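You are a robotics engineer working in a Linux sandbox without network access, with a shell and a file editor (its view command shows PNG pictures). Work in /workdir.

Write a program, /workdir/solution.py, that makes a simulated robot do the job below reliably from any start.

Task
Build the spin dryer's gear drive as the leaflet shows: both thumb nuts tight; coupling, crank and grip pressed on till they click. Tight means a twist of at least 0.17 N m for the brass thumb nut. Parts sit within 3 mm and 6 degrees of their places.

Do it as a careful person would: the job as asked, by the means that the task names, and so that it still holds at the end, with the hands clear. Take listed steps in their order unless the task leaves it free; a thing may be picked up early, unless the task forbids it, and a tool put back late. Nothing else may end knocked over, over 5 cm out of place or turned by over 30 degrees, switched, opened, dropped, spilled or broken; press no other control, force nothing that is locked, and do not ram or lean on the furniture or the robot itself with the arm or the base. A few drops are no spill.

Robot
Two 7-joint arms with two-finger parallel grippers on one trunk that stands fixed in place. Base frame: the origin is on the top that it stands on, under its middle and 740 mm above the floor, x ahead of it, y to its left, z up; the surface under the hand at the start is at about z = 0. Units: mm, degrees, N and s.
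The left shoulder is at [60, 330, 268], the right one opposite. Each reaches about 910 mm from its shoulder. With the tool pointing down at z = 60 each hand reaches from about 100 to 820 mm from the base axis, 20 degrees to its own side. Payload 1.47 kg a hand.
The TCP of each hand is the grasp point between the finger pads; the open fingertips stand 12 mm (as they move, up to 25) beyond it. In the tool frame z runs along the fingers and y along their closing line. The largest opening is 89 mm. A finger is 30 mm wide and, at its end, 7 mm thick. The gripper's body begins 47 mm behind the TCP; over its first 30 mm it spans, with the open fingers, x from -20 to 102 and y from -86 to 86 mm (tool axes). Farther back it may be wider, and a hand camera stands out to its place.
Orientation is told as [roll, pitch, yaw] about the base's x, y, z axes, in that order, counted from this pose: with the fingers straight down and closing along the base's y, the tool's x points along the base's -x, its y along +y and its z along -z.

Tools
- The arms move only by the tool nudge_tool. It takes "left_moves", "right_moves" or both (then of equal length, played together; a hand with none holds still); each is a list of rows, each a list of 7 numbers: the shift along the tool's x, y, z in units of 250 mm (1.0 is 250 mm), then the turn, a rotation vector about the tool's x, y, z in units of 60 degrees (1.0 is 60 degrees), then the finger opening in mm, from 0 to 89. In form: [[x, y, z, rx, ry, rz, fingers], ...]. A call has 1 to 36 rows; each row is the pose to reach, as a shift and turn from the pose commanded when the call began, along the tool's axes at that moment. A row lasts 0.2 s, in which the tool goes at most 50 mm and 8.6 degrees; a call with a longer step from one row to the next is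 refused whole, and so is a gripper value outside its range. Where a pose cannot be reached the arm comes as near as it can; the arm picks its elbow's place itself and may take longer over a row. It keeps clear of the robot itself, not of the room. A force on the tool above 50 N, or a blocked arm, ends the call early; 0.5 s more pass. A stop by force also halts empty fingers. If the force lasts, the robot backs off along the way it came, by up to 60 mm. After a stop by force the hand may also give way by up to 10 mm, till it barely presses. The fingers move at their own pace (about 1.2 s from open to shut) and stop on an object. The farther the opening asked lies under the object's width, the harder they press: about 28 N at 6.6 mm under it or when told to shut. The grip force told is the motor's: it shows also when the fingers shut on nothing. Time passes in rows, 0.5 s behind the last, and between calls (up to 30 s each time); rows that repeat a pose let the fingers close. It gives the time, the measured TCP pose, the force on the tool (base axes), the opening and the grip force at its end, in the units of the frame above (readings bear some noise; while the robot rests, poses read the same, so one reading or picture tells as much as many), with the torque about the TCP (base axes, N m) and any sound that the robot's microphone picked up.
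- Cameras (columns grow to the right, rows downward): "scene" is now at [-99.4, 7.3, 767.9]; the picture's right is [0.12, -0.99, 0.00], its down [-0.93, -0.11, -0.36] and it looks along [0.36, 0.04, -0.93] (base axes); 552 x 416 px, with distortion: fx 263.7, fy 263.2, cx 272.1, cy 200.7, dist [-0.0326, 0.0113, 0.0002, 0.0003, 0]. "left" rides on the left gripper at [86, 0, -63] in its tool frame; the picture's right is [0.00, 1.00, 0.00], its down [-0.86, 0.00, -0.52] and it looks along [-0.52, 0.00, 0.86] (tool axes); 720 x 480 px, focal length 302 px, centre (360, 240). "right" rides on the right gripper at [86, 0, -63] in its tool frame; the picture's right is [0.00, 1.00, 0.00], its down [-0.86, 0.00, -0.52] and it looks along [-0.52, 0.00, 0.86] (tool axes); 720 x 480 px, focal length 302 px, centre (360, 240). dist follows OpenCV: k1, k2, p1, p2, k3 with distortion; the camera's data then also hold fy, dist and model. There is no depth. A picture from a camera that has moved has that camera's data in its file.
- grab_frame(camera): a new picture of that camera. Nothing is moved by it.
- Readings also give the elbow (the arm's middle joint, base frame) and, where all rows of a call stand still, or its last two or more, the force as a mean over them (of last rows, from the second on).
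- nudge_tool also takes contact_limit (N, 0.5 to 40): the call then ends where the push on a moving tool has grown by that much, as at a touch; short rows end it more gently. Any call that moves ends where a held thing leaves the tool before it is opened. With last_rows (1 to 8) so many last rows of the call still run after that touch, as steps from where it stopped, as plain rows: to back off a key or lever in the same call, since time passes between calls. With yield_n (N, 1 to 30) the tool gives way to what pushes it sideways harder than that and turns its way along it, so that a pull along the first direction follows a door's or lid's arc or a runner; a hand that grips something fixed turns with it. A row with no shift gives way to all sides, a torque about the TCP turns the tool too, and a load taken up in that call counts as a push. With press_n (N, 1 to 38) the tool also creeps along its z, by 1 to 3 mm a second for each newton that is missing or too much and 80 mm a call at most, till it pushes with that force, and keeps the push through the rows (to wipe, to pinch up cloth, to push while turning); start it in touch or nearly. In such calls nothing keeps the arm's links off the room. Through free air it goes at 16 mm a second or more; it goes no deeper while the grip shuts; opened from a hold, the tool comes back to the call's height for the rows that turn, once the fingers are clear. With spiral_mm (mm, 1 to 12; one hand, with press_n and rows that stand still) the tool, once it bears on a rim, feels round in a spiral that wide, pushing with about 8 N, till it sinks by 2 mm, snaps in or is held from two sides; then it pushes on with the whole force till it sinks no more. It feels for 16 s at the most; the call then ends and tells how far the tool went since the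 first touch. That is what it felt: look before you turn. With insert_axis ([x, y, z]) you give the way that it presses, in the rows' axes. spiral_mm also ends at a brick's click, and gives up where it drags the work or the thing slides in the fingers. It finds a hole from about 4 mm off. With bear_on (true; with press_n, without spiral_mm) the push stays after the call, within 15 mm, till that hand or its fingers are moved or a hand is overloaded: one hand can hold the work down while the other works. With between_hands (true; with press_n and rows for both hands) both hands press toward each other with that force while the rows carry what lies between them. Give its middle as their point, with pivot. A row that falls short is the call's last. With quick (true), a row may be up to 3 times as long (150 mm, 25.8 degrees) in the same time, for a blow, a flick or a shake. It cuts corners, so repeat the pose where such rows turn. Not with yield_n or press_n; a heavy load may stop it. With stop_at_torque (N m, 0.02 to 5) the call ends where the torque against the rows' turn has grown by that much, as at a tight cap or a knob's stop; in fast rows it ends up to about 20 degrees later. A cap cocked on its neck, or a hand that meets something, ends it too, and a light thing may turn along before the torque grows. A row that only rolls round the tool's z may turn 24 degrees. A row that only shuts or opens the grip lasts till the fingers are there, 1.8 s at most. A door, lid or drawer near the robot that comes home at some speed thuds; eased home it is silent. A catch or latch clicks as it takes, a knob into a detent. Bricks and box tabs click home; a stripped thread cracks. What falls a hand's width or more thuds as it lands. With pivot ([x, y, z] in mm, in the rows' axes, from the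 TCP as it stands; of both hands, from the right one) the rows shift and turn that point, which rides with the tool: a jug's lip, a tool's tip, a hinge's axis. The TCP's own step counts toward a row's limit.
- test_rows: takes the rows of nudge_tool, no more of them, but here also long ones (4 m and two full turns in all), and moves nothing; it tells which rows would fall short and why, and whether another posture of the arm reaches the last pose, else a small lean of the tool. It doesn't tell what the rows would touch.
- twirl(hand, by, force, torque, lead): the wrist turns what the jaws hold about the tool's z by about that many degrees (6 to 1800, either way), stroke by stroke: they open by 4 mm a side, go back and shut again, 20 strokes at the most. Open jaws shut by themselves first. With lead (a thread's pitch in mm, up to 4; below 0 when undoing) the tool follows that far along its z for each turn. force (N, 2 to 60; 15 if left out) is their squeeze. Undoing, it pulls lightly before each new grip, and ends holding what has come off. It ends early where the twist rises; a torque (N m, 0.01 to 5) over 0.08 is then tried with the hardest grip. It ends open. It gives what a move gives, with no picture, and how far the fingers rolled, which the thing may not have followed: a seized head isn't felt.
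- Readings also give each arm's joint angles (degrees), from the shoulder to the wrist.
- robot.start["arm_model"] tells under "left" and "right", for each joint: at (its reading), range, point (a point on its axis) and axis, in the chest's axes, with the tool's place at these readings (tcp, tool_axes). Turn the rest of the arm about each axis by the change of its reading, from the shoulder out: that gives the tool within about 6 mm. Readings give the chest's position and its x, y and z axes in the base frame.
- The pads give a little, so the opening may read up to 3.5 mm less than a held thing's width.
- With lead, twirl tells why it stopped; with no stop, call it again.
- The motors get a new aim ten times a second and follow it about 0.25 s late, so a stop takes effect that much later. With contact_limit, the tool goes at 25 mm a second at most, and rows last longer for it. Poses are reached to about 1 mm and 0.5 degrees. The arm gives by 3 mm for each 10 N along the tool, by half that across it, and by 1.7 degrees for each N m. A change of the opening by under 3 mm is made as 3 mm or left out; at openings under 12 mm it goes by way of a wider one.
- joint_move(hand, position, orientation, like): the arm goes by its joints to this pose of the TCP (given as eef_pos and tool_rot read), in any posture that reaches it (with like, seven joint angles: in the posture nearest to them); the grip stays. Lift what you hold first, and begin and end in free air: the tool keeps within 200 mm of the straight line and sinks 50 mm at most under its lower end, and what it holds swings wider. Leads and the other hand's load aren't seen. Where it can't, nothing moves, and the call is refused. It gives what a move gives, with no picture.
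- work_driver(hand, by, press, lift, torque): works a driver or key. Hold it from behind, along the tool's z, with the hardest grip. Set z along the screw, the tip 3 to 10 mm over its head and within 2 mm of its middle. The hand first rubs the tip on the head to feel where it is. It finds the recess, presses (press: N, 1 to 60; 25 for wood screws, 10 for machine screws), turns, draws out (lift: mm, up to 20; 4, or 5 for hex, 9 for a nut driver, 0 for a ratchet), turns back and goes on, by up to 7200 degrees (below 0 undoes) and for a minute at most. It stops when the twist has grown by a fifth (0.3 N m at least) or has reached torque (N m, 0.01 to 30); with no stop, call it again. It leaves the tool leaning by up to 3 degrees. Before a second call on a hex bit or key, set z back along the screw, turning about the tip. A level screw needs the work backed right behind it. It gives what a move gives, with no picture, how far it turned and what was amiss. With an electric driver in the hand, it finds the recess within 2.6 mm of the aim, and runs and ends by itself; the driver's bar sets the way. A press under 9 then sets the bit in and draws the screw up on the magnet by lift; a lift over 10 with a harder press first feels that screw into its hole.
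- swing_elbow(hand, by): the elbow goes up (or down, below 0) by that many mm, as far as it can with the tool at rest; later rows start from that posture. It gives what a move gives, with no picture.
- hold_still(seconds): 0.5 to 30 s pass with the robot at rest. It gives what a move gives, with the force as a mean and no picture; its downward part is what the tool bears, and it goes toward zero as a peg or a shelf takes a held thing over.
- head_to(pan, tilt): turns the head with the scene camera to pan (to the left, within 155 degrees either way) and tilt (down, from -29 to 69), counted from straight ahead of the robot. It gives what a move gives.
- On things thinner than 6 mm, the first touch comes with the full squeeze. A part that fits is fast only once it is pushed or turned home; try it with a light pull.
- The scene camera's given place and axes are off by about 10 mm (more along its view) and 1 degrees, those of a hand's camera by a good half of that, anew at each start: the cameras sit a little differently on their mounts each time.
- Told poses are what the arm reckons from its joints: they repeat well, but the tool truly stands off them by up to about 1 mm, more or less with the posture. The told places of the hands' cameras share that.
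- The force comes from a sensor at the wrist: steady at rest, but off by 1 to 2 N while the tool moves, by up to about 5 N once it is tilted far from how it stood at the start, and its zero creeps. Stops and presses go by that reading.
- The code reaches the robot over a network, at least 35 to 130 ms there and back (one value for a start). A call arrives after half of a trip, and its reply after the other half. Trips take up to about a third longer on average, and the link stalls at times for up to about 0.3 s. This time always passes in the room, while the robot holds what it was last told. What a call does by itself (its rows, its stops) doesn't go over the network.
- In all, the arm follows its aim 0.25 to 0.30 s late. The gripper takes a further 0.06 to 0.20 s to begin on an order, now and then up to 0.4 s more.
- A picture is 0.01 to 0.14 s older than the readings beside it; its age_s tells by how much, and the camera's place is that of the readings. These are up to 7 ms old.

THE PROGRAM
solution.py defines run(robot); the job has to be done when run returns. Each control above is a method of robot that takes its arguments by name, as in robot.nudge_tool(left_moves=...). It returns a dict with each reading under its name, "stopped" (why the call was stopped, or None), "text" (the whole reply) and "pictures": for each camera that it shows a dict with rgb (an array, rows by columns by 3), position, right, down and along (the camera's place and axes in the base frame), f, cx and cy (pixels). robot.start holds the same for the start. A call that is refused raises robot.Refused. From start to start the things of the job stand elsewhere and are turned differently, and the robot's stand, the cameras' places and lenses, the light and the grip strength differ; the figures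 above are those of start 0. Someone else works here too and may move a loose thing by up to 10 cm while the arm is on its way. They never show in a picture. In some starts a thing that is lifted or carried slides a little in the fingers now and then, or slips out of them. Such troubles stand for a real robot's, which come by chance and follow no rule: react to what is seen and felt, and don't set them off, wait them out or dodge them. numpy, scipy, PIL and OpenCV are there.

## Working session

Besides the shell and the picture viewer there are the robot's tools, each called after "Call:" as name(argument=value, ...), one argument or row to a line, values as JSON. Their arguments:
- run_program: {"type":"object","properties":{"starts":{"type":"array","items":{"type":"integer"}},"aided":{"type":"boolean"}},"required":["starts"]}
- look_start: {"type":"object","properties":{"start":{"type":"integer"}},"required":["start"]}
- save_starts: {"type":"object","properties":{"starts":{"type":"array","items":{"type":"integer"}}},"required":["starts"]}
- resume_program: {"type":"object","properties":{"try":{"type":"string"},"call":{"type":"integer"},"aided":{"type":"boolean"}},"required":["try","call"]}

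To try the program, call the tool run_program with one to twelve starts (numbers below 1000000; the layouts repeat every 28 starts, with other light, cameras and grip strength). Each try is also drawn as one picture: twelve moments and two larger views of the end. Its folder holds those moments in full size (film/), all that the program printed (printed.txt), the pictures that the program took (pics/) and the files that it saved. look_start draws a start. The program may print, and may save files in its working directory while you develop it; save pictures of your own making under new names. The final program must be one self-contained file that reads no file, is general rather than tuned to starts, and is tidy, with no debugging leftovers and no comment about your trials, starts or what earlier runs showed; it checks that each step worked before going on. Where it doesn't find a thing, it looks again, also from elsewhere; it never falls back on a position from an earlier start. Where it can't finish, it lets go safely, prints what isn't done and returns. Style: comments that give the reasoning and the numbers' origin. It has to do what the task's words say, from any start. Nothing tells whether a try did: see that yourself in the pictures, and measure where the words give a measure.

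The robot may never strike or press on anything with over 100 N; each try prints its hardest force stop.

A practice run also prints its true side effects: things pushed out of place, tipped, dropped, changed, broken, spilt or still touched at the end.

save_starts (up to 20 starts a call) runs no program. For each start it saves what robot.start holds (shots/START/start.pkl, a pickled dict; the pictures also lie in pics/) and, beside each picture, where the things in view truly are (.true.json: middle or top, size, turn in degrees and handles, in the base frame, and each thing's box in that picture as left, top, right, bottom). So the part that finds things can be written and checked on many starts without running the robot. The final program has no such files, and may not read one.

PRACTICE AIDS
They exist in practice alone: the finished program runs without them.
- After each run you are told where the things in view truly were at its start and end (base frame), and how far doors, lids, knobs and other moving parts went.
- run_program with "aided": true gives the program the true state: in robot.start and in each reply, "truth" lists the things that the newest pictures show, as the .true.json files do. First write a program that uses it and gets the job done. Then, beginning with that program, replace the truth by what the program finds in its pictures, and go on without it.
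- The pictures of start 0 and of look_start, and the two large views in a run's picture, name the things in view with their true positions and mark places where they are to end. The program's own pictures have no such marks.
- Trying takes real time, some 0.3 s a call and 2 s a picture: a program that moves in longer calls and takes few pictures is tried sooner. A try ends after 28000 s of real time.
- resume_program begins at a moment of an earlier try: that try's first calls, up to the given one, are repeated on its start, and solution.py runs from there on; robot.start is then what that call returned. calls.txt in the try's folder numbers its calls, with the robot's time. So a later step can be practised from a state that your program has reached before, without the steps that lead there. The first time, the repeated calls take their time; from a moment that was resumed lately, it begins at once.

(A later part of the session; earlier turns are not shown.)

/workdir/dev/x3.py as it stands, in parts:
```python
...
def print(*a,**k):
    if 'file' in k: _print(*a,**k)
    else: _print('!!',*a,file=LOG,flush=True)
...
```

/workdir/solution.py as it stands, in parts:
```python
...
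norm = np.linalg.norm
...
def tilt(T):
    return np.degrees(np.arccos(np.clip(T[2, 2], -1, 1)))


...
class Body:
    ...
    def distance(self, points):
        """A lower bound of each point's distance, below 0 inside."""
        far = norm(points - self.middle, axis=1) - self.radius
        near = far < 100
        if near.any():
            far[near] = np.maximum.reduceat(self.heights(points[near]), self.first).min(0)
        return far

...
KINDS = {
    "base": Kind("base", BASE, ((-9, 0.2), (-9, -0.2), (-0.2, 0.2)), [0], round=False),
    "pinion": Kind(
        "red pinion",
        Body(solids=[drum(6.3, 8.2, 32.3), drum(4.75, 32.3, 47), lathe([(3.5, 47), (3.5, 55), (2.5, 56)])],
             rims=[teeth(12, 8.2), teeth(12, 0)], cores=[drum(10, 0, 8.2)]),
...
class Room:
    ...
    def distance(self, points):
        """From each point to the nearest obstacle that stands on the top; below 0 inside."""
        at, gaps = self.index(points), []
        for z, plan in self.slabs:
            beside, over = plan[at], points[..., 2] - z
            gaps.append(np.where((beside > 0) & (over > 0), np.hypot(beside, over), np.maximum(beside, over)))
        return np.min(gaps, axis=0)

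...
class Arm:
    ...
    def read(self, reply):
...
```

```bash
cd /workdir; cat src/g_search.py; cat src/b_things.py
```

```text
# ---------------------------------------------------------------------------------------------
# Looking round
# ---------------------------------------------------------------------------------------------

class Lookout(Bench):
    SURE = 0.27  # the least score of a sighting that counts
    THERE = 0.33  # the least share of its edges by which a thing is known again from close by

    def __init__(self, robot):
        super().__init__(robot)
        balls = [arm_balls(side, arm.joints, self.hand(arm)) for side, arm in self.arms.items()]
        self.first_balls = np.vstack([b[0][0] for b in balls]), np.concatenate([b[1] for b in balls])
        self.surveyed = False
        self.unscouted = np.ones_like(self.room.height)  # falls for each cell that has been looked at for free room
        self.range = 130  # how far from its last places a part is expected; it grows while searches fail
        self.mirages = []  # (key, place) of sightings that a close look did not bear out

    def robot_mask(self, view, arm=None):
        """The pixels that the robot takes up in a picture of that arm's camera, or the scene's."""
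        mask = np.uint8(view.cover(view.hiding + STAND))
        for one in self.arms.values():
            middles, radii = arm_balls(one.side, one.joints, self.hand(one))
            depths = (middles[0] - view.eye) @ view.pose[:3, 2]
            for pixel, r, depth in list(zip(view.project(middles[0]), radii, depths))[:WRIST.start if one is arm else None]:
                if depth > 1.2 * r and np.abs(pixel).max() < 3000:
                    cv2.circle(mask, tuple(map(int, pixel)), int(1.1 * r * view.f[0] / depth), 1, -1)
        return mask > 0

    def study(self, arm, picture=None):
        """A hand camera's picture, with the free room and the tints worked out."""
        view = arm.look(picture)
        view.blind = self.robot_mask(view, arm)
        self.room.find_top(view)
        self.room.learn(view)
        self.chart()
        view.tints = tints(view)
        return view

    def scan_scene(self, picture=None):
        picture = picture or self.robot.grab_frame(camera="scene")["pictures"]["scene"]
        view = View(picture, told_pose(picture))
        view.blind = self.robot_mask(view)
        self.room.find_top(view)
        self.room.learn(view)
        self.chart()

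    def chart(self):
        if not self.surveyed:  # later, slanting views would only blur the outline
            self.room.outline(self.first_balls)
        self.room.chart(self.things() + STAND)

    def spot(self, view, parts):
        """(score, key, pose) of what a picture shows of these parts, apart from the other things."""
        others = self.things(but=parts)
        if any(p.key == "bridge" for p in parts):
            others = [thing for thing in others if thing[0] is not REST]

        def where(point):
            return self.room.inside(self.room.edges, point) > -10 and norm(point - view.eye) < 680

        return [(score, key, T) for key, odds in {p.key: 0.9 if p.fallen else 0.75 for p in parts}.items()
                for score, T in sightings(view, key, view.blind, where, odds)
                if score > self.SURE and not overlaps(KINDS[key].body, T, others)]

    def assign(self, seen, parts):
        """Give each of these parts its best sighting at a place of its own; return those that have none."""
        taken, left = [], list(parts)
        # The crank's hub by itself looks much like the spacer, so a larger thing counts for more.
        for _, key, T in sorted(seen, key=lambda one: -one[0] * KINDS[one[1]].body.radius ** 0.25):
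            alike = [p for p in left if p.key == key]
            if alike and not overlaps(KINDS[key].body, T, taken):
                part = min(alike, key=lambda p: 0 if p.last_place is None else norm(p.last_place - T[:3, 3]))
                self.settle(part, T)
                taken.append((part.body, T))
                left.remove(part)
        return left

    def settle(self, part, T):
        either_way_up = part.key in ("spacer", "bridge")
        part.pose = part.body.flipped(T, 0) if either_way_up and tilt(T) > 100 else T
        if part.key == "bridge" and part.lay is None and T[2, 3] > 10:
            self.rest = [(REST, shift(z=-T[2, 3]) @ T)]

    def credit(self, key, T):
        """A sighting counts half where one has been wrong before, and nothing in the leaflet or the bins."""
        if self.surveyed and self.room.distance(carry(T, KINDS[key].body.middle)) < -5:
            return 0
        return 0.5 if any(key == k and norm(T[:3, 3] - at) < 15 for k, at in self.mirages) else 1

    def viewpoints(self):
        """Cells on the top, and tool poses high over them with how well each would show each cell."""
        cells = self.room.cells[::8, ::8].reshape(-1, 3)
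        cells, points = cells[self.room.inside(self.room.edges, cells) > -100] + [0, 0, 10], []
        for side, arm in self.arms.items():
            poses = [shift(*SHOULDER[side][:2]) @ turn(z=a) @ shift(reach, 0, z) @ turn(z=yaw) @ TOOL_DOWN
                     for a in range(-180, 180, 20) for reach in (280, 400, 520, 640) for z in (240, 330)
                     for yaw in range(0, 360, 60)]
            poses = [T for T in poses if self.room.inside(self.room.edges, T[:3, 3]) > 30
                     and self.room.inside(self.room.walls, carry(T, [(0, 0, 0), arm.camera[:3, 3]])).min() > 130]
            for T, q, reached in zip(poses, *postures(side, poses)):
                if reached:
                    x, y, depth = carry(inv(T @ arm.camera), cells).T
                    # The picture spans 1.19 by 0.79 to each side; the fingers fill its lower middle.
                    shown = (abs(x) < 1.05 * depth) & (y > -0.68 * depth) & (y < np.where(abs(x) > 0.75 * depth, 0.6, 0.08) * depth)
                    points.append((arm, T, q, shown * np.clip((640 - norm([x, y, depth], axis=0)) / 200, 0, 1)))
        return cells, points

    def search(self, views=()):
        """Look from one place after another till all missing parts are found."""
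        held = [arm.load[0] for arm in self.arms.values() if arm.load]
        missing = [p for p in [self.base] + self.parts if p.pose is None and p not in held]
        cells, points = self.viewpoints()
        unseen, seen = np.ones(len(cells)), []
        for _ in range(16):
            for part in missing:
                part.pose = None
            for view in views:
                seen += [(score * self.credit(key, T), key, T) for score, key, T in self.spot(view, missing)]
            left = self.assign([one for one in seen if one[0] > self.SURE], missing)
            self.chart()
            if not left:
                self.range = 130
                return
            # A moved or fallen part is near its last place; at first the parts lie round the middle.
            likely = sum(1 / (1 + (norm((cells - at)[:, :2], axis=1) / (self.range if p.trail else 450)) ** 3)
                         for p in left for at in p.trail or [self.room.middle])
            likely *= unseen * (self.room.inside(self.room.edges, cells) > 0)
            arm, shown = self.go_to_look(points, cells, likely)
            unseen *= 1 - 0.9 * shown
            views = [self.study(arm)]
        self.range *= 3
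        raise Trouble("not found: " + ", ".join(p.kind.name for p in left))

    def scout(self):
        """Look at what is still unseen round the parts and the shoulders, for the arms need room there."""
        cells, points = self.viewpoints()
        places = [T[:2, 3] for _, T in self.things()] + [at[:2] for at in SHOULDER.values()]
        near = np.interp(np.min([norm(cells[:, :2] - at, axis=1) for at in places], axis=0), [200, 400], [1, 0])
        for _ in range(4):
            likely = near * self.unscouted[self.room.index(cells)] * (self.room.distance(cells + [0, 0, 220]) < 0)
            if max(point[3] @ likely for point in points) < 8:
                return
            arm, shown = self.go_to_look(points, cells, likely)
            self.unscouted[self.room.index(cells)] *= 1 - 0.9 * shown
            self.study(arm)

    def take_post(self, arm, pose):
        """Go to a place to look from. Half open, the fingers hide the least."""
        self.travel(arm, pose)
        if abs(arm.opening - 50) > 10:
            arm.set_fingers(50)

    def go_to_look(self, points, cells, likely):
        """Take a free hand to the viewpoint that shows the most of the likely cells."""
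        choices = []
        for arm, T, q, shown in sorted(points, key=lambda point: -point[3] @ likely):
            if not arm.load and self.air(arm.side, q, self.hand(arm)).min() > 20:
                eye = (T @ arm.camera)[:3, 3]
                shown = shown * ~np.any([body.hides(eye, cells, 15) for body, _ in STAND], axis=0)
                choices.append((shown @ likely / (1 + np.abs(q - arm.joints)[:6].max() / 300), arm, T, shown))
                if len(choices) == 80:
                    break
        for _, arm, T, shown in sorted(choices, key=lambda choice: -choice[0]):
            try:
                self.take_post(arm, T)
                return arm, shown
            except Trouble:
                continue
        raise Trouble("no hand can get anywhere to look")

    def circle(self, place):
        """Pictures of a place from up to four sides."""
        poses = [shift(*place[:2], z) @ turn(z=yaw) @ shift(-back) @ TOOL_DOWN
                 for yaw in range(0, 360, 30) for z, back in ((170, 50), (240, 20))]
        choices = [(arm, T, q) for side, arm in self.arms.items()
                   for T, q, worth in zip(poses, postures(side, poses)[0], self.rate(side, poses, 50)) if worth > 10]
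        views = []
        while choices and len(views) < 4:
            choices.sort(key=lambda choice: distance(choice[2], choice[0].joints) + choice[1][2, 3])
            arm, T, _ = choices.pop(0)
            try:
                self.take_post(arm, T)
            except Trouble:
                continue
            views.append(self.study(arm))
            choices = [choice for choice in choices if choice[1][:3, 0] @ T[:3, 0] < 0.3]
        if len(views) < 2:
            raise Trouble("there is no room to look from several sides")
        for view in views:  # the leaflet shows the parts' tints too
            view.blind |= self.room.distance(view.at_height(np.indices(view.size).T, 0)) < 0
        self.regard_rest(views)
        return views

    def regard_rest(self, views):
        """Measure the bridge's rest anew if these pictures show it, for a falling part can push it aside."""
        others = [thing for thing in self.things() if thing[0] is not REST]
        for _, T in self.rest:
            fits = [views[0].fit(REST, shift(*offset) @ T, [5, 5, 0, 0, 0, 8], others=others, reach=15, also=views[1:])
                    for offset in [(0, 0, 0), *ring(12, 0, n=6), *ring(24, 0, n=12)]]
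            T = max(fits, key=lambda U: sum(view.support(REST, U, others) for view in views))
            if np.mean([view.match(REST, T, others) for view in views]) > self.THERE:
                self.rest = [(REST, T)]

    def survey(self):
        self.scan_scene(self.robot.start["pictures"]["scene"])
        views = [self.study(arm, self.robot.start["pictures"][side]) for side, arm in self.arms.items()]
        for arm in self.arms.values():
            arm.set_fingers(50)  # narrower fingers hide less, and need less room
        try:
            self.search(views)
        except Trouble:  # a missing part is looked for again when its turn comes
            if self.base.pose is None:
                self.search()
        self.scan_scene()
        self.scout()
        self.surveyed = True
        self.find_sectors()
        self.look_at_base()

    def look_at_base(self):
        """Measure the base from close by; only its pins tell its two ends apart."""
        poses = [shift(*self.base.pose[:2, 3], 150) @ turn(z=yaw) @ shift(x=20) @ TOOL_DOWN
                 for yaw in heading(self.base.pose[:, 0]) + np.array([60, 90, 120, 240, 270, 300])]
        choices = [(worth, side, T) for side, arm in self.arms.items()
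                   for worth, T in zip(self.rate(side, poses, arm.opening), poses)]
        for _, side, T in sorted(choices, key=lambda choice: -choice[0])[:6]:
            try:
                self.travel(self.arms[side], T)
            except Trouble:
                continue
            view, others = self.arms[side].look(), self.things([self.base])
            U = view.fit(BASE, self.base.pose, [5, 5, 0, 0, 0, 3], others=others, reach=15)
            ends = [view.fit(FITTINGS, U @ turn(z=a), [1, 1, 0, 0, 0, 1], others=others) for a in (0, 180)]
            pins = [view.match(PINS, U, others) for U in ends]
            if max(pins) > min(pins) + 0.1:
                self.base.pose = ends[np.argmax(pins)]
                return
        raise Trouble("the base can't be made out")


def overlaps(body, T, things):
    """Whether a body stands where one of these things is."""
    middles = carry(T, [v.mean(0) for v in body.lumps])
    return any(other.distance(carry(inv(U), middles)).min() < 3
               or body.distance(carry(inv(T) @ U, [v.mean(0) for v in other.lumps])).min() < 3 for other, U in things)

# ---------------------------------------------------------------------------------------------
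# The things. Sizes were measured in close pictures; a part's origin is the middle of its foot
# and its z is its axis as mounted.
# ---------------------------------------------------------------------------------------------

def teeth(n, z, phase=0.0):
    """The outline of a gear of module 1.5, with a tooth on x when phase is 0."""
    a = (np.arange(n)[:, None] + phase + [-0.3, -0.22, -0.08, 0.08, 0.22, 0.3]) * 2 * np.pi / n
    r = 0.75 * n + np.array([-1.9, 0, 1.5, 1.5, 0, -1.9])
    return np.c_[(r * np.cos(a)).ravel(), (r * np.sin(a)).ravel(), np.full(6 * n, float(z))]


def hexagon(r, z):
    return carry(turn(z=30), ring(r, z, n=6))


def oblong(x, y, z):
    return np.array([[-x, -y, z], [x, -y, z], [x, y, z], [-x, y, z]], float)


PLATE_TOP, PILLAR_TOP, STUD_TOP, STUD_X = 10.0, 44.6, 63.0, 88.0
PIN_X = {"yellow": -29.95, "white": 6.55, "pinion": 39.9}
PIN_TOP = {"yellow": 40.0, "white": 44.4, "pinion": 35.9}
PINS = Body(solids=[lathe([(2.82, 10), (2.82, PIN_TOP[k] - 1), (1.8, PIN_TOP[k])], PIN_X[k], 0, 16) for k in PIN_X])
FITTINGS = Body(
    solids=[lathe([(3.63, 10), (3.63, 12.4), (2.2, 13.2)], x, y, 16)
            for x in (-70, 70) for y in (-29.1, 29.1)]
    + PINS.solids
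    + [drum(7.9, PLATE_TOP, PILLAR_TOP, x) for x in (-STUD_X, STUD_X)]
    + [lathe([(2.9, PILLAR_TOP), (2.9, STUD_TOP - 1), (1.9, STUD_TOP)], x, 0, 16)
       for x in (-STUD_X, STUD_X)],
    cores=[box((-104.3, 104.3), (-39.26, 39.26), (0, PLATE_TOP))])
# The plate's bevelled rim shows as a double line: good for finding the base, not for measuring it.
BASE = Body(FITTINGS.solids, [oblong(104.3, 39.26, PLATE_TOP)], FITTINGS.lumps[-1:])

REST = Body(solids=[box((x - 5, x + 5), (-25, 25), (0, 14)) for x in (-60, 65)] + [box((-60, 65), (-4, 4), (0, 3))])  # the bridge's


class Kind:
    """What is known of one kind of part.

    tint: the ranges of its colour against the top (see tints).
    tilts: the turns about its x in which it can come to rest, the usual one first.
    hold: its width between the pads, the lowest that the fingers may go on it, and its top there.
    spare_holds: more such, each with its x, that only serve to carry it.
    rights: the tilt from which it safely tips upright, well under that at which it would balance on its rim.
    pitch: the turn from one of its teeth to the next.
    mark: the piece of it that a later part has to mate with, and that piece's pitch.
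    """

    def __init__(self, name, body, tint, tilts, hold=None, pitch=0, mark=None, round=True, spare_holds=(), rights=0):
        self.name, self.body, self.tint, self.hold, self.spare_holds = name, body, tint, hold, spare_holds
        self.pitch, self.mark, self.round, self.rights = pitch, mark, round, rights
        # Without teeth, dogs and flats, it looks the same however it is turned on its pin.
        self.plain = Body(solids=[lump for lump in body.solids if len(lump) > 32], cores=body.lumps)
        self.two_ended = 180 in tilts  # whether it is easily taken to be the other way up
        self.rests = [shift(z=-carry(turn(x=a), body.points)[:, 2].min()) @ turn(x=a) for a in tilts]


# The yellow gear's tip. Like the crank's hole, it has a flat towards x.
HEX = Body(solids=[np.vstack([hexagon(5.75, 52), hexagon(5.75, 60.4), hexagon(4.3, 62)])],
           rims=[hexagon(5.75, 60.4), hexagon(4.3, 62)])
PLANK = box((-103, 103), (-16, 16), (0, 7))
HOLES = Body(rims=[ring(r, z, x) for r, x in ((3.4, -STUD_X), (7.4, PIN_X["yellow"]), (5.35, PIN_X["pinion"]), (3.4, STUD_X))
                   for z in (0, 7)], cores=[PLANK])  # the bridge's
CRANK_ARM = 61.0
BLACK = (-9, -0.45), (-0.02, 0.45), (-0.08, 0.08)
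PALE = (-0.6, 9), (0.13, 0.55), (-0.08, 0.08)
KINDS = {
    "base": Kind("base", BASE, ((-9, 0.2), (-9, -0.2), (-0.2, 0.2)), [0], round=False),
    "pinion": Kind(
        "red pinion",
        Body(solids=[drum(6.3, 8.2, 32.3), drum(4.75, 32.3, 47), lathe([(3.5, 47), (3.5, 55), (2.5, 56)])],
             rims=[teeth(12, 8.2), teeth(12, 0)], cores=[drum(10, 0, 8.2)]),
        ((-9, 9), (0.4, 9), (-9, -0.12)), [0, 98.5], (12.6, 14, 32), 30,
        (Body(rims=[teeth(12, 8.2), teeth(12, 0)], cores=[drum(8, 0, 8.2), drum(6.3, 8.2, 32.3)]), 30),
        spare_holds=[(12.6, 8.2, 32, 0), (20.7, 0, 8.2, 0)], rights=17),
    "white": Kind(
        "white double gear",
        Body(solids=[drum(6.2, 20.5, 32)], rims=[teeth(32, 8.2), teeth(32, 0), teeth(12, 20.5), ring(3.0, 32)],
             cores=[drum(25, 0, 8.2), drum(9, 8.2, 20.5)]),
        PALE, [0, 129], (12.4, 21.5, 32), 11.25, (Body(rims=[teeth(12, 20.5)], cores=[drum(6.2, 20.5, 32)]), 30),
        spare_holds=[(51, 0, 8.2, 0)], rights=47),
    "spacer": Kind(
        "black spacer", Body(solids=[drum(9, 0, 12.8)], rims=[ring(9, 12.8), ring(3.8, 12.8), ring(3.8, 0)]),
        BLACK, [0, 90], (18, 3, 12.8)),
    "yellow": Kind(
        "yellow crank gear",
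        Body(solids=[drum(10, 8, 20.5), drum(6.9, 20.5, 52), *HEX.solids],
             rims=[teeth(36, 8, 0.5), teeth(36, 0, 0.5), *HEX.rims], cores=[drum(28, 0, 8)]),
        ((-9, 9), (0.65, 9), (0.15, 9)), [0, 113.4], (13.8, 30, 52), 10, (HEX, 60),
        spare_holds=[(57, 0, 8, 0)], rights=38),
    "bridge": Kind(
        "silver bridge plate",
        Body(solids=[PLANK], rims=[oblong(103, 16, 7), oblong(103, 16, 0), *HOLES.rims]),
        PALE, [0], (32, -3, 7), round=False, spare_holds=[(32, -3, 7, x) for x in (-55, -22, 22, 55)], rights=50),
    "nut": Kind(
        "brass thumb nut",
        Body(solids=[drum(12.4, 5, 13), drum(6, 0, 5)],
             rims=[ring(12.4, 13), ring(2.9, 13), ring(12.4, 5), ring(6, 0), ring(2.9, 0)]),
        ((-9, 9), (0.6, 9), (0.03, 9)), [0, 90, 180], (24.8, 3, 13)),
    "coupling": Kind(
        "green coupling",
        Body(solids=[drum(10.85, 0, 11.2)]
             + [carry(turn(z=a), box((5.2, 10.4), (-2.15, 2.15), (11.2, 16))) for a in (0, 120, 240)],
             rims=[ring(4.6, 0), ring(10.85, 0), ring(10.85, 11.2)]),
        ((-9, 9), (-0.3, 0.45), (0.17, 9)), [0, 90, 180], (21.7, 3, 11), 120),
    "crank": Kind(
        "grey crank",
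        Body(solids=[drum(12, 0, 12.2), drum(8.8, 0, 12.1, 61), box((5, 61), (-6.3, 6.3), (0.4, 10.3)),
                     lathe([(3.95, 12.1), (3.95, 36.5), (3, 37.5)], 61)], rims=[hexagon(5.9, 12.2), hexagon(5.9, 0)]),
        ((-1.4, 9), (0.07, 0.45), (-0.08, 0.08)), [0], (24, 3, 12), round=False,
        spare_holds=[(7.9, 14, 36, CRANK_ARM)]),  # its pin, by which it is stood up
    "grip": Kind(
        "black crank grip",
        Body(solids=[lathe([(10.95, 0), (10.95, 34.8), (7.9, 37.9)])], rims=[ring(4.5, 0)]),
        BLACK, [90, 0, 180], (21.9, 15, 34), spare_holds=[(21.9, 2, 20, 0)]),
}
ORDER = ("pinion", "white", "spacer", "yellow", "bridge", "nut", "nut", "coupling", "crank", "grip")  # the leaflet's
CRANK_WEB = (29, 0.4, 10.3)  # x and the two faces of the web between hub and boss
# The bridge's straight sides would fit anywhere along it, and their bevel shows about a pixel off.
KINDS["bridge"].plain = HOLES
KINDS["bridge"].rests.insert(0, shift(z=14))  # on its rest
# On its side the crank lies on hub and boss, whose radii differ by 3.2 mm.
KINDS["crank"].rests[:0] = [shift(z=12) @ turn(y=3) @ turn(x=side) for side in (-90, 90)]


def fingertip(opening):
    """How far the tips stand beyond the TCP: the fingers swing on links 55 mm long."""
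    return np.sqrt(55 ** 2 - (35.465 - (88.8 - min(opening, 88.8)) / 2) ** 2) - 29.48


def fingers(opening):
    """Both fingers in the tool frame: blade, pad and rib, and the knuckles that hide them."""
    def slab(half, corner, ys, end):
        a = np.radians([0, 30, 60, 90])
        side = np.vstack([np.c_[half - corner + corner * np.cos(a), end - corner + corner * np.sin(a)],
                          [half, -54.5]])
        return np.array([[s * x, y, z] for x, z in side for s in (1, -1) for y in ys])

    def both(lumps):
        return [(v + [0, opening / 2, fingertip(opening)]) * [1, s, 1] for v in lumps for s in (1, -1)]

    return Body(solids=both([slab(15.93, 3.91, (2.08, 6.93), 0), slab(14.61, 2.69, (0.08, 2.08), -1.33),
                             box((-7.82, 7.82), (2.08, 13.91), (-54.5, -11.56))]),
                cores=both([box((-18, 18), (-3, 34), (-77.5, -39.5))]), matt=True)
```

```bash
cd /workdir; sed -n 1,140p src/d_room.py; cat dev/state.py | head -60
```

```text
# ---------------------------------------------------------------------------------------------
# The room: wherever a camera sees the bench's top, its line of sight was free
# ---------------------------------------------------------------------------------------------

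class Room:
    CELL = 5.0
    SIZE = np.array([1400, 840])  # of the top, as the scene camera shows it
    LEVELS = (0, 25, 50, 80, 120, 170, 220)
    TALL = 280  # what has not been seen may be as tall as the leaflet, the tallest thing here

    def __init__(self):
        self.cells = np.moveaxis(np.mgrid[-600:1100:self.CELL, -1200:1200:self.CELL, :1][..., 0], 0, -1)
        self.height = np.full(self.cells.shape[:2], self.TALL, np.float32)
        self.votes = np.zeros_like(self.height)  # of the pictures, for and against each cell being top
        self.walls = self.edges = np.zeros((0, 3))  # (nx, ny, d): inside while n . p < d
        self.slabs = []

    def find_top(self, view):
        """Set view.top: smooth stretches, outside the mask view.blind, with the colour of the top.

        The top is bluer than walls, floor and leaflet by 0.25 and more in log colour; coloured
        light moves its own colour by up to 0.25, but gently.
        """
        L = np.log(cv2.GaussianBlur(view.image, (0, 0), 1.4) + 8)
        slope = np.hypot(*(norm(cv2.Sobel(L, -1, *way), axis=2) for way in ((1, 0), (0, 1)))) / 8
        smooth = (slope < 0.035) & ~view.blind
        known = self.height == 0
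        if not known.any():  # the robot stands on the top
            known = norm(self.cells - [150, 0, 0], axis=2) < 250
        pixels = view.project(self.cells[known])
        u, v = pixels[view.shows(pixels)].round().astype(int).T
        view.top = np.zeros_like(smooth)
        if smooth[v, u].sum() < 50:
            return
        L = L - np.median(L[v, u][smooth[v, u]], axis=0)
        blue, green = L @ [-2, 1, 1], L @ [-1, 2, -1]
        _, labels, stats, _ = cv2.connectedComponentsWithStats(np.uint8(smooth & (blue > -0.3)), connectivity=4)
        areas = stats[:, cv2.CC_STAT_AREA] / labels.size
        for k in np.nonzero(areas > 0.004)[0][1:]:
            patch = labels == k
            # The leaflet's drawings have the top's colour too, but lie over no known top.
            if np.median(blue[patch]) > -0.15 and abs(np.median(green[patch])) < 0.12 and (
                    areas[k] > 0.04 or patch[v, u].sum() > 20):
                view.top |= patch

    def learn(self, view):
        pixels = view.project(self.cells)
        shown = view.shows(pixels)
        u, v = pixels[shown].round().astype(int).T
        self.votes[shown] += np.where(view.top, 1, -0.7 * ~view.blind)[v, u]  # less against: things hide the top
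        for z in self.LEVELS:
            i, j = np.nonzero(self.height > z)
            pixels = view.project(self.cells[i, j] + [0, 0, z])
            shown = view.shows(pixels)
            u, v = pixels[shown].round().astype(int).T
            free = view.top[v, u]
            self.height[i[shown][free], j[shown][free]] = z

    def outline(self, robot_balls):
        """Work out the top's four edges, and the walls that may rise at them."""
        seen = self.cells[cv2.morphologyEx(np.uint8(self.votes > 0), cv2.MORPH_OPEN, disc(5)) > 0]

        def most_covered(yaw):
            tiles = (carry(turn(z=yaw), seen)[:, :2] // 20).astype(int) + 90
            counts = np.bincount(tiles @ [180, 1], minlength=180 ** 2).reshape(180, 180)
            middle = divmod(uniform_filter(counts / 1.0, self.SIZE // 20 + 1, mode="constant").argmax(), 180)
            return seen[(abs(tiles - middle) <= self.SIZE // 40).all(1), :2]

        # In bright light a pale wall can pass for the top, so only as much counts as the top can cover.
        top = max(map(most_covered, range(0, 180, 2)), key=len)
        corners = cv2.boxPoints(cv2.minAreaRect(top.astype(np.float32))).astype(float)
        self.middle = np.r_[corners.mean(0), 0]
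        out = (corners + np.roll(corners, 1, 0)) / 2 - self.middle[:2]
        normals = out / norm(out, axis=1, keepdims=True)
        self.edges = np.c_[normals, np.zeros(4)]
        for edge, (x, y) in zip(self.edges, normals):
            # An edge is where a fifth of the top's strips reach: fewer may be a patch of wall taken for top.
            strips = top @ [-y, x] // 25
            edge[2] = np.percentile([(top[strips == k] @ [x, y]).max() for k in np.unique(strips)], 80)
        # The long side at the robot's back is open. At the others a wall may rise, though not
        # through where the arms stood at the start.
        back = np.argmin(normals[:, 0] / norm(out, axis=1))
        self.front_edge, self.walls = self.edges[back], np.delete(self.edges, back, 0)
        middles, radii = robot_balls
        self.walls[:, 2] = np.maximum(self.walls[:, 2], (middles[:, :2] @ self.walls[:, :2].T + radii[:, None]).max(0))

    def chart(self, things):
        """Work out the distances to all that is not one of the known things."""
        for body, T in things:
            near = norm(self.cells - T[:3, 3] * [1, 1, 0], axis=2) < body.radius + norm(body.middle[:2]) + 20
            gaps = [body.distance(carry(inv(T), self.cells[near] + [0, 0, z])) for z in (5, 18)]
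            self.height[near] *= np.min(gaps, axis=0) > 15
        height = self.height * (self.inside(self.front_edge[None], self.cells) > 20)
        height *= cv2.morphologyEx(np.uint8(height > 0), cv2.MORPH_OPEN, disc(13))  # narrower is a part or a shadow
        self.slabs = []
        for below, z in zip(self.LEVELS, self.LEVELS[1:] + (self.TALL,)):
            solid = np.uint8(height > below)
            outside, inside = (cv2.distanceTransform(m, cv2.DIST_L2, cv2.DIST_MASK_PRECISE) for m in (1 - solid, solid))
            self.slabs.append((z, (outside - inside) * self.CELL))

    def index(self, points):
        k = ((points[..., :2] - self.cells[0, 0, :2]) / self.CELL).round().astype(int)
        return tuple(np.moveaxis(np.clip(k, 0, np.array(self.height.shape) - 1), -1, 0))

    def distance(self, points):
        """From each point to the nearest obstacle that stands on the top; below 0 inside."""
        at, gaps = self.index(points), []
        for z, plan in self.slabs:
            beside, over = plan[at], points[..., 2] - z
            gaps.append(np.where((beside > 0) & (over > 0), np.hypot(beside, over), np.maximum(beside, over)))
        return np.min(gaps, axis=0)

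    @staticmethod
    def inside(lines, points):
        return (lines[:, 2] - points[..., :2] @ lines[:, :2].T).min(-1)


# ---------------------------------------------------------------------------------------------
# Finding things by colour, shape and edges
# ---------------------------------------------------------------------------------------------

def tints(view):
    """Each pixel against the top around it, in log colour: brightness, warmth and greenness."""
    L, top = np.log(view.image + 8), view.top.astype(np.float32)
    small = cv2.resize(np.dstack([L * top[..., None], top]), None, fx=0.25, fy=0.25, interpolation=cv2.INTER_AREA)
    spread = sum(weight * cv2.GaussianBlur(small, (0, 0), s) for weight, s in ((1, 2.5), (1e-2, 8), (1e-4, 30)))
    D = L - cv2.resize(spread[..., :3] / (spread[..., 3:] + 1e-20), tuple(view.size))
    D = cv2.GaussianBlur(D, (0, 0), 0.6) @ np.float32([[1 / 3, 1, -0.5], [1 / 3, 0, 1], [1 / 3, -1, -0.5]])
    glaring = D[..., 0] > 0.3  # glare bleaches the warmth out of pale metal
    D[glaring, 1] = D[glaring, 1].clip(0.2)
    return D


def tinted(view, kind):
    low, high = np.array(KINDS[kind].tint).T
    return ((view.tints > low) & (view.tints < high)).all(2)


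def overlay(view, signs, scale, body, T, slide):
# the bench as it was at a saved look
exec(open('/workdir/dev/replay.py').read())
def state(f,n=None):
    ps=sorted(p for p in glob.glob(f'/workdir/runs/{f}/*.pkl') if p.split('/')[-1][0].isdigit() and 'free' not in p)
    num=lambda p:int(p.split('/')[-1].split('_')[0]); p=max((p for p in ps if n is None or num(p)<=n),key=num); d=pickle.load(open(p,'rb')); n=n or num(p)
    L=open(f'/workdir/runs/{f}/log.txt').read().split('\n'); tp=tape('/workdir/runs/'+f)
    first=int([l for l in L[:[l[:4] for l in L].index('TAKE')] if l[0]=='#'][-1].split()[0][1:])
    b=rebuild(f,first); b.surveyed=True; mode=False
    for q,(k,T,pl) in zip([b.base]+b.parts,d['all']): q.pose=T; q.placed=q.done=pl
    for l in L:
        if l[:1].isupper(): mode=l.startswith(('CIRCLE','SEARCH'))
        if l[:1]=='#' and first<(k:=int(l.split()[0][1:]))<=n and not isinstance(tp[k][1],str):
            r=_unpack(tp[k][1])
            if tp[k][0]!='grab_frame': [a.read(r) for a in b.arms.values()]
            elif mode: (c,pic),=r['pictures'].items(); b.study(b.arms[c],pic)
    b.chart(); b.find_sectors(); return b
```

```bash
cd /workdir; cat > /tmp/basin.py <<'E'
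exec(open('/workdir/solution.py').read())
from scipy.optimize import minimize
np.set_printoptions(precision=1,suppress=True,linewidth=200)
for key,k in KINDS.items():
    if key=='base': continue
    P=np.vstack(k.body.lumps)
    lo,hi=P.min(0),P.max(0); R=np.random.default_rng(0).uniform(lo,hi,(60000,3)); c=R[k.body.distance(R)<0].mean(0)
    if k.round: c[:2]=0
    else: c[1]=0
    def h(u): u=u/norm(u); return -((P-c)@u).min()
    print(key,'com',c,'rests',[round(tilt(T)) for T in k.rests])
    if k.round:
        a=np.radians(np.arange(0,181,1)); H=np.array([h(np.array([0,np.sin(x),np.cos(x)])) for x in a])
        Hp=np.r_[H[1],H,H[-2]]
        print('  minima',[(i,round(H[i],1)) for i in range(181) if Hp[i]>H[i]<Hp[i+2]],'maxima',[(i,round(H[i],1)) for i in range(181) if Hp[i]<H[i]>Hp[i+2]])
    elif key=='crank':
        for roll in range(0,181,5):
            hs=[(h(np.array([np.sin(p),np.cos(p)*np.sin(np.radians(roll)),-np.cos(p)*np.cos(np.radians(roll))])),np.degrees(p)) for p in np.radians(np.arange(-30,40,0.1))]
            print('  roll',roll,np.array(min(hs)).round(2).tolist())
E
python3 /tmp/basin.py
```

```text
pinion com [ 0.   0.  18.6] rests [0, 98]
  minima [(0, np.float64(18.6)), (98, np.float64(8.7)), (180, np.float64(37.4))] maxima [(28, np.float64(21.1)), (176, np.float64(37.5))]
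white com [0.  0.  7.1] rests [0, 129]
  minima [(0, np.float64(7.1)), (90, np.float64(25.0)), (128, np.float64(20.4)), (180, np.float64(24.9))] maxima [(74, np.float64(26.0)), (92, np.float64(25.0)), (166, np.float64(25.6))]
spacer com [0.  0.  6.4] rests [0, 90]
  minima [(0, np.float64(6.4)), (90, np.float64(9.0)), (180, np.float64(6.4))] maxima [(55, np.float64(11.0)), (126, np.float64(11.1))]
yellow com [ 0.   0.  12.1] rests [0, 113]
  minima [(0, np.float64(12.1)), (113, np.float64(24.2)), (180, np.float64(49.9))] maxima [(67, np.float64(30.5)), (175, np.float64(50.0))]
bridge com [0.4 0.  3.5] rests [0, 0]
nut com [0.  0.  8.1] rests [0, 90, 180]
  minima [(0, np.float64(8.1)), (38, np.float64(10.1)), (90, np.float64(12.4)), (180, np.float64(4.9))] maxima [(36, np.float64(10.1)), (76, np.float64(12.8)), (111, np.float64(13.3))]
coupling com [0.  0.  6.2] rests [0, 90, 180]
  minima [(0, np.float64(6.2)), (90, np.float64(10.8)), (180, np.float64(9.8))] maxima [(60, np.float64(12.5)), (134, np.float64(14.1))]
crank com [28.5  0.   7.4] rests [90, 90, 0]
  roll 0 [18.31, 19.9]
  roll 5 [18.33, 19.7]
  roll 10 [18.35, 19.3]
  roll 15 [18.38, 18.7]
  roll 20 [18.38, 17.8]
  roll 25 [18.32, 16.7]
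  roll 30 [18.17, 15.4]
  roll 35 [17.96, 13.9]
  roll 40 [17.62, 12.3]
  roll 45 [17.17, 10.5]
  roll 50 [16.64, 8.7]
  roll 55 [15.97, 6.8]
  roll 60 [15.19, 4.9]
  roll 65 [14.29, 2.8]
  roll 70 [13.27, 0.7]
  roll 75 [12.14, -1.4]
  roll 80 [11.17, -3.0]
  roll 85 [10.86, -3.0]
  roll 90 [10.49, -3.0]
  roll 95 [11.1, -3.0]
  roll 100 [11.64, -3.0]
  roll 105 [12.04, -2.9]
  roll 110 [12.39, -2.8]
  roll 115 [12.64, -2.7]
  roll 120 [12.78, -2.6]
  roll 125 [12.85, -2.5]
  roll 130 [12.79, -2.3]
  roll 135 [12.66, -2.1]
  roll 140 [12.42, -1.9]
  roll 145 [12.09, -1.7]
  roll 150 [11.65, -1.5]
  roll 155 [11.15, -1.3]
  roll 160 [10.55, -1.0]
  roll 165 [9.87, -0.8]
  roll 170 [9.11, -0.5]
  roll 175 [8.3, -0.3]
  roll 180 [7.39, 0.0]
grip com [ 0.   0.  18.5] rests [90, 0, 180]
  minima [(0, np.float64(18.5)), (90, np.float64(11.0)), (180, np.float64(19.4))] maxima [(31, np.float64(21.5)), (158, np.float64(20.9))]
```

```bash
cd /workdir; cat src/e_arm.py | sed -n 1,226p
```

```text
# ---------------------------------------------------------------------------------------------
# The arms: kinematics, and balls that stand for their bulk
# ---------------------------------------------------------------------------------------------

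SHOULDER = {"left": np.array([60.0, 330, 268]), "right": np.array([60.0, -330, 268])}
SENSE = {"left": -1, "right": 1}  # the left arm counts joints 1, 3, 5 and 7 the other way round
# From each joint to the next with all readings at 0, and the joints' ranges (from arm_model).
LINKS = np.array([(0, 0, 0), (0, 0, 0), (52.5, 0, 293), (-77.5, 0, 342.5), (0, 0, 0), (-76, 0, 97),
                  (0, 0, 149.8)])
LOWEST = np.array([-175, -116, -175, -3, -175, -95, -175.0]) + 4
HIGHEST = np.array([175, 118, 175, 181, 175, 178, 175.0]) - 4
# (joint, x, y, z, radius) in the frame behind that joint, from the right arm's outline in the
# scene camera; the left arm is its mirror image. The last three balls are the wrist.
ARM_BALLS = np.array([(1, 0, -15, 0, 55), (1, 0, 78, 0, 55), (1, 0, 88, 65, 48), (1, 0, 75, 130, 52),
                      (1, 0, 0, 140, 58), (2, 15, 0, 215, 52), (3, 0, 0, 0, 58), (3, 0, -65, 0, 55),
                      (3, -38, -78, 65, 48), (3, -77.5, -62, 130, 52), (3, -77.5, 0, 140, 55),
                      (4, 0, -10, -130, 48), (4, 0, -62, -115, 45), (4, 0, -72, -55, 42),
                      (4, 0, -62, 0, 48), (5, 0, 0, 0, 52), (5, -76, 0, 0, 52), (5, -76, 0, 60, 45)])
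UPPER_ARM, WRIST = slice(0, 5), slice(len(ARM_BALLS) - 3, None)  # the latter with the hand
COLUMNS = {side: Body(cores=[np.vstack([drum(46, 0, 85, x + dx, y, 16) for dx in (-40, 17)] + [ring(48, 115, x, y, 16)]),
                             drum(51, 100, 200, x, y, 12), lathe([(51, 150), (65, 220), (65, 310), (40, 325)], x, y, 12)])
           for side, (x, y, _) in SHOULDER.items()}
# Their flanges, and the plugs at their backs.
FEET = [Body(cores=[drum(65, 0, 10, x, y, 16), box((x - 110, x), (y - 28, y + 28), (15, 60))]) for x, y, _ in SHOULDER.values()]
# The scene camera's post: foot, ball head, clamp plate and the rod that leans back.
POST = Body(cores=[drum(50, 0, 38, n=12), drum(34, 38, 92, n=12), box((-112, 78), (-30, 30), (90, 112)),
                   np.vstack([ring(18, 106, -10, n=8), ring(18, 800, -150, n=8)])])
STAND = [(body, np.eye(4)) for body in (POST, *COLUMNS.values(), *FEET)]


def frames(side, Q):
    """For postures Q: each joint's place, the axes behind it, and the tool's pose."""
    Q = np.radians(np.atleast_2d(Q))
    place, axes = np.tile(SHOULDER[side], (len(Q), 1)), np.tile(np.eye(3), (len(Q), 1, 1))
    places, all_axes = [], []
    for j in range(7):
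        about = np.array([0, 1, 0] if j % 2 else [0, 0, SENSE[side]])
        axes = axes @ Rotation.from_rotvec(Q[:, j, None] * about).as_matrix()
        places.append(place)
        all_axes.append(axes)
        place = place + axes @ LINKS[j]
    tool = np.tile(np.eye(4), (len(Q), 1, 1))
    tool[:, :3, :3], tool[:, :3, 3] = axes * [-1, -1, 1], place
    return np.stack(places, 1), np.stack(all_axes, 1), tool


def swing_to(side, points):
    """The first joint's reading with the arm towards these points."""
    return SENSE[side] * heading((points - SHOULDER[side]).T)


def postures(side, goals, like=None):
    """Postures for these tool poses, with the elbow up or like a given one, and which of them get there."""
    goals = np.reshape(goals, (-1, 4, 4))
    Q = np.tile([0.0, 10, 0, 115, 0, 55, 0], (len(goals), 1))
    Q[:, 0] = swing_to(side, goals[:, :3, 3] - 200 * goals[:, :3, 2])
    Q[:, 6] = wrap(Q[:, 0] - SENSE[side] * heading(goals[:, :2, 0].T))
    if like is not None:
        Q[:] = like
    willing = np.array([1, 1, 0.02, 1, 1, 1, 1])  # joint 3 would swing the elbow sideways
    for _ in range(40):
        places, axes, tool = frames(side, Q)
        miss = np.c_[(goals[:, :3, 3] - tool[:, :3, 3]) / 300,
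                     Rotation.from_matrix(goals[:, :3, :3] @ tool[:, :3, :3].swapaxes(1, 2)).as_rotvec()]
        A = np.where(np.arange(7)[:, None] % 2, axes[..., 1], SENSE[side] * axes[..., 2])
        J = np.concatenate([np.cross(A, tool[:, None, :3, 3] - places) / 300, A], 2)
        WJ = J * willing[:, None]
        step = np.degrees(WJ @ np.linalg.solve(J.swapaxes(1, 2) @ WJ + 1e-4 * np.eye(6), miss[..., None]))[..., 0]
        if np.abs(step).max() < 1e-3:
            break
        Q = np.clip(Q + step / np.maximum(1, np.abs(step).max(1, keepdims=True) / 15), LOWEST, HIGHEST)
    return Q, np.abs(miss).max(1) < 1e-3


def hand_balls(opening):
    """(x, y, z, radius) in the tool frame: fingertips, ribs, knuckles, body and camera."""
    half, tip = opening / 2, fingertip(opening)
    balls = [(x, s * (half + y), tip - back, r) for s in (1, -1) for xs, y, back, r in (
        ((-12, -4, 4, 12), 3.5, 4, 4), ((-12, 0, 12), 3.5, 13, 4), ((-8, 8), 6, 20, 8),
        ((-8, 8), 6, 34, 9), ((0,), 16, 56, 20)) for x in xs]
    balls += [(0, s * y, -72, 25) for s in (1, -1) for y in (15, max(half + 17, 40))]
    return np.array(balls + [(45, 0, -72, 22), (82, 0, -70, 23), (0, 0, -110, 48), (0, 0, -150, 45)], float)


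def arm_balls(side, Q, hand):
    """The middles (posture, ball, xyz) and the radii of the balls of an arm and its hand."""
    places, axes, tool = frames(side, Q)
    j = ARM_BALLS[:, 0].astype(int)
    arm = places[:, j] + np.einsum("nbij,bj->nbi", axes[:, j], ARM_BALLS[:, 1:4] * [1, SENSE[side], 1])
    hand_at = tool[:, None, :3, 3] + np.einsum("nij,bj->nbi", tool[:, :3, :3], hand[:, :3])
    return np.concatenate([arm, hand_at], 1), np.r_[ARM_BALLS[:, 4], hand[:, 3]]


class Trouble(Exception):
    """A step did not work."""


class Blocked(Trouble):
    """A hand did not get to where it was sent, or found no hold there."""


class Arm:
    """One arm's controls, in poses of the base frame."""

    def __init__(self, robot, side):
        self.robot, self.side = robot, side
        self.clicked = False  # whether a click was heard since this was last reset
        self.read(robot.start)
        self.asked = 89.0  # the opening last asked for
        self.load = None  # (part, its pose in the tool frame)
        self.came_from = self.joints  # the posture in which its last leg through the room began
        self.clear_z = None  # while the hand is down at its work: the height that it came from
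        self.told_camera = inv(self.pose) @ told_pose(robot.start["pictures"][side])
        self.camera = self.told_camera  # the camera's true pose in the tool frame, once calibrated
        self.trust = 0.0  # how well the fingers' outline bore that pose out

    def read(self, reply):
        self.pose = shift(*reply[self.side + "_eef_pos"])
        self.pose[:3, :3] = Rotation.from_euler("xyz", reply[self.side + "_tool_rot"], degrees=True).as_matrix()
        self.pose = self.pose @ TOOL_DOWN
        self.joints = np.array(reply[self.side + "_joint angles"], float)
        self.opening = reply[self.side + "_grip_width"]
        self.force = np.array(reply[self.side + "_force"], float)
        self.torque = np.array(reply[self.side + "_wrist_torque"], float)
        self.stopped = reply["stopped"]
        heard = [line for line in reply["text"].splitlines() if line.startswith("heard")]
        self.clicked |= any(word in line for line in heard for word in ("snap", "click"))

    def play(self, poses, openings=None, **options):
        """One row for each pose; the fingers stay as asked, or take these openings."""
        openings = openings or [self.asked] * len(poses)
        steps = [inv(self.pose) @ T for T in poses]
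        rows = [np.r_[D[:3, 3] / 250, turn_of(D) / 60, opening].round(6).tolist()
                for D, opening in zip(steps, openings)]
        self.asked = openings[-1]
        self.read(self.robot.nudge_tool(**{self.side + "_moves": rows}, **options))

    def line(self, goal, mm=25.0, degrees=8.0, **options):
        """Go straight to goal, with at most these steps a row, and come to rest."""
        D = inv(self.pose) @ goal
        n = int(np.clip(np.ceil(max(norm(D[:3, 3]) / mm, norm(turn_of(D)) / degrees)), 1, 33))
        shares = [(k + 1) / n for k in range(n)] + [1, 1]
        self.play([self.pose @ shift(*s * D[:3, 3]) @ turn(*s * turn_of(D)) for s in shares], **options)

    def go(self, goal, **options):
        """The same, where nothing ought to be in the way."""
        self.line(goal, **options)
        if self.stopped or self.off(goal):
            raise Blocked(f"the {self.side} hand did not get there: {self.stopped or 'out of reach'}")

    def set_fingers(self, opening):
        self.play([self.pose], [opening])

    def joint_move(self, q):
        goal = frames(self.side, q)[2][0]
        angles = Rotation.from_matrix((goal @ TOOL_DOWN)[:3, :3]).as_euler("xyz", degrees=True)
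        self.read(self.robot.joint_move(hand=self.side, position=goal[:3, 3].tolist(),
                                        orientation=angles.tolist(), like=q.tolist()))

    def push(self, most, farthest):
        """From a touch, press down with up to that force till it clicks or has gone that far; then ease off.

        The arm gives by 0.3 mm/N along the tool and 0.15 across. It also bends sideways under a push,
        which would cock the part or turn the crank, so each step gives way to the side force and
        takes back half of the drift.
        A held part is rocked about its foot as well: that takes the friction out of the fit, which
        is about half of the force needed.
        """
        start, free, aim = self.pose, self.force, np.zeros(3)
        for _ in range(18):
            load = self.force - free
            if self.clicked or start[2, 3] - self.pose[2, 3] > farthest or (load[2] > most - 2 and not self.load):
                break
            step = np.r_[np.clip(0.2 * load[:2] + (start - self.pose)[:2, 3] / 2, -1.5, 1.5), -min(0.3 * (most - load[2]), 2.5)]
            goal, rocking = shift(*step) @ self.pose, []
            if self.load and load[2] > most - 6:
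                foot = shift(*self.load[1][:3, 3])
                rocking = [goal @ foot @ turn(x=4 * np.sin(k * np.pi / 4)) @ inv(foot) for k in range(1, 16)]
            self.play(rocking + [goal] * 2)
            if self.stopped:
                return
            aim += step
        self.play([shift(*(self.pose - start)[:3, 3] - aim) @ self.pose] * 2)

    def tighten(self, by, torque):
        """Turn a nut on by that many degrees at the most; the twist that it took, if it stopped."""
        self.read(self.robot.twirl(hand=self.side, by=float(by), torque=torque, lead=1.0))
        self.asked = self.opening
        slipped_at = re.search(r"at about ([\d.]+) N m", self.stopped or "")
        return float(slipped_at[1]) if slipped_at else torque * ("torque asked" in (self.stopped or ""))

    def trace(self, q):
        """Lead the tool along the way that the joints would take to q."""
        n = int(np.abs(q - self.joints).sum() / 3) + 2
        poses = list(frames(self.side, np.linspace(self.joints, q, n))[2][1:])
        for k in range(0, len(poses), 18):
            self.play(poses[k:k + 18])
            if self.stopped or self.off(poses[k:k + 18][-1]):
                return

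    def off(self, goal):
        """Whether the tool has stayed clearly short of goal."""
        miss = inv(self.pose) @ goal
        return norm(miss[:3, 3]) > 4 or norm(turn_of(miss)) > 3

    def look(self, picture=None):
        picture = picture or self.robot.grab_frame(camera=self.side)["pictures"][self.side]
        if self.trust < 0.92 and not self.load:
            self.calibrate(View(picture, self.told_camera))
        tool = told_pose(picture) @ inv(self.told_camera)
        view = View(picture, tool @ self.camera, [(fingers(self.opening), tool)])
        view.tool = tool
        return view

    def calibrate(self, view):
        """Find where the camera truly sits from the outline of the fingers in its picture."""
        body = fingers(self.opening)
        # Its told place is off by about 5 mm and half a degree, which is more than one fit finds.
        guesses = [self.told_camera @ inv(self.camera)] + [shift(*at) for at in box(*[(-6, 6)] * 3)]
        for guess in guesses:
            T = view.fit(body, guess, [5, 5, 5, 0.5, 0.5, 0.5], self.told_camera, reach=30)
            if view.match(body, T) > self.trust:
                self.camera, self.trust = inv(T) @ self.told_camera, view.match(body, T)
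            if self.trust > 0.88:
                break
```

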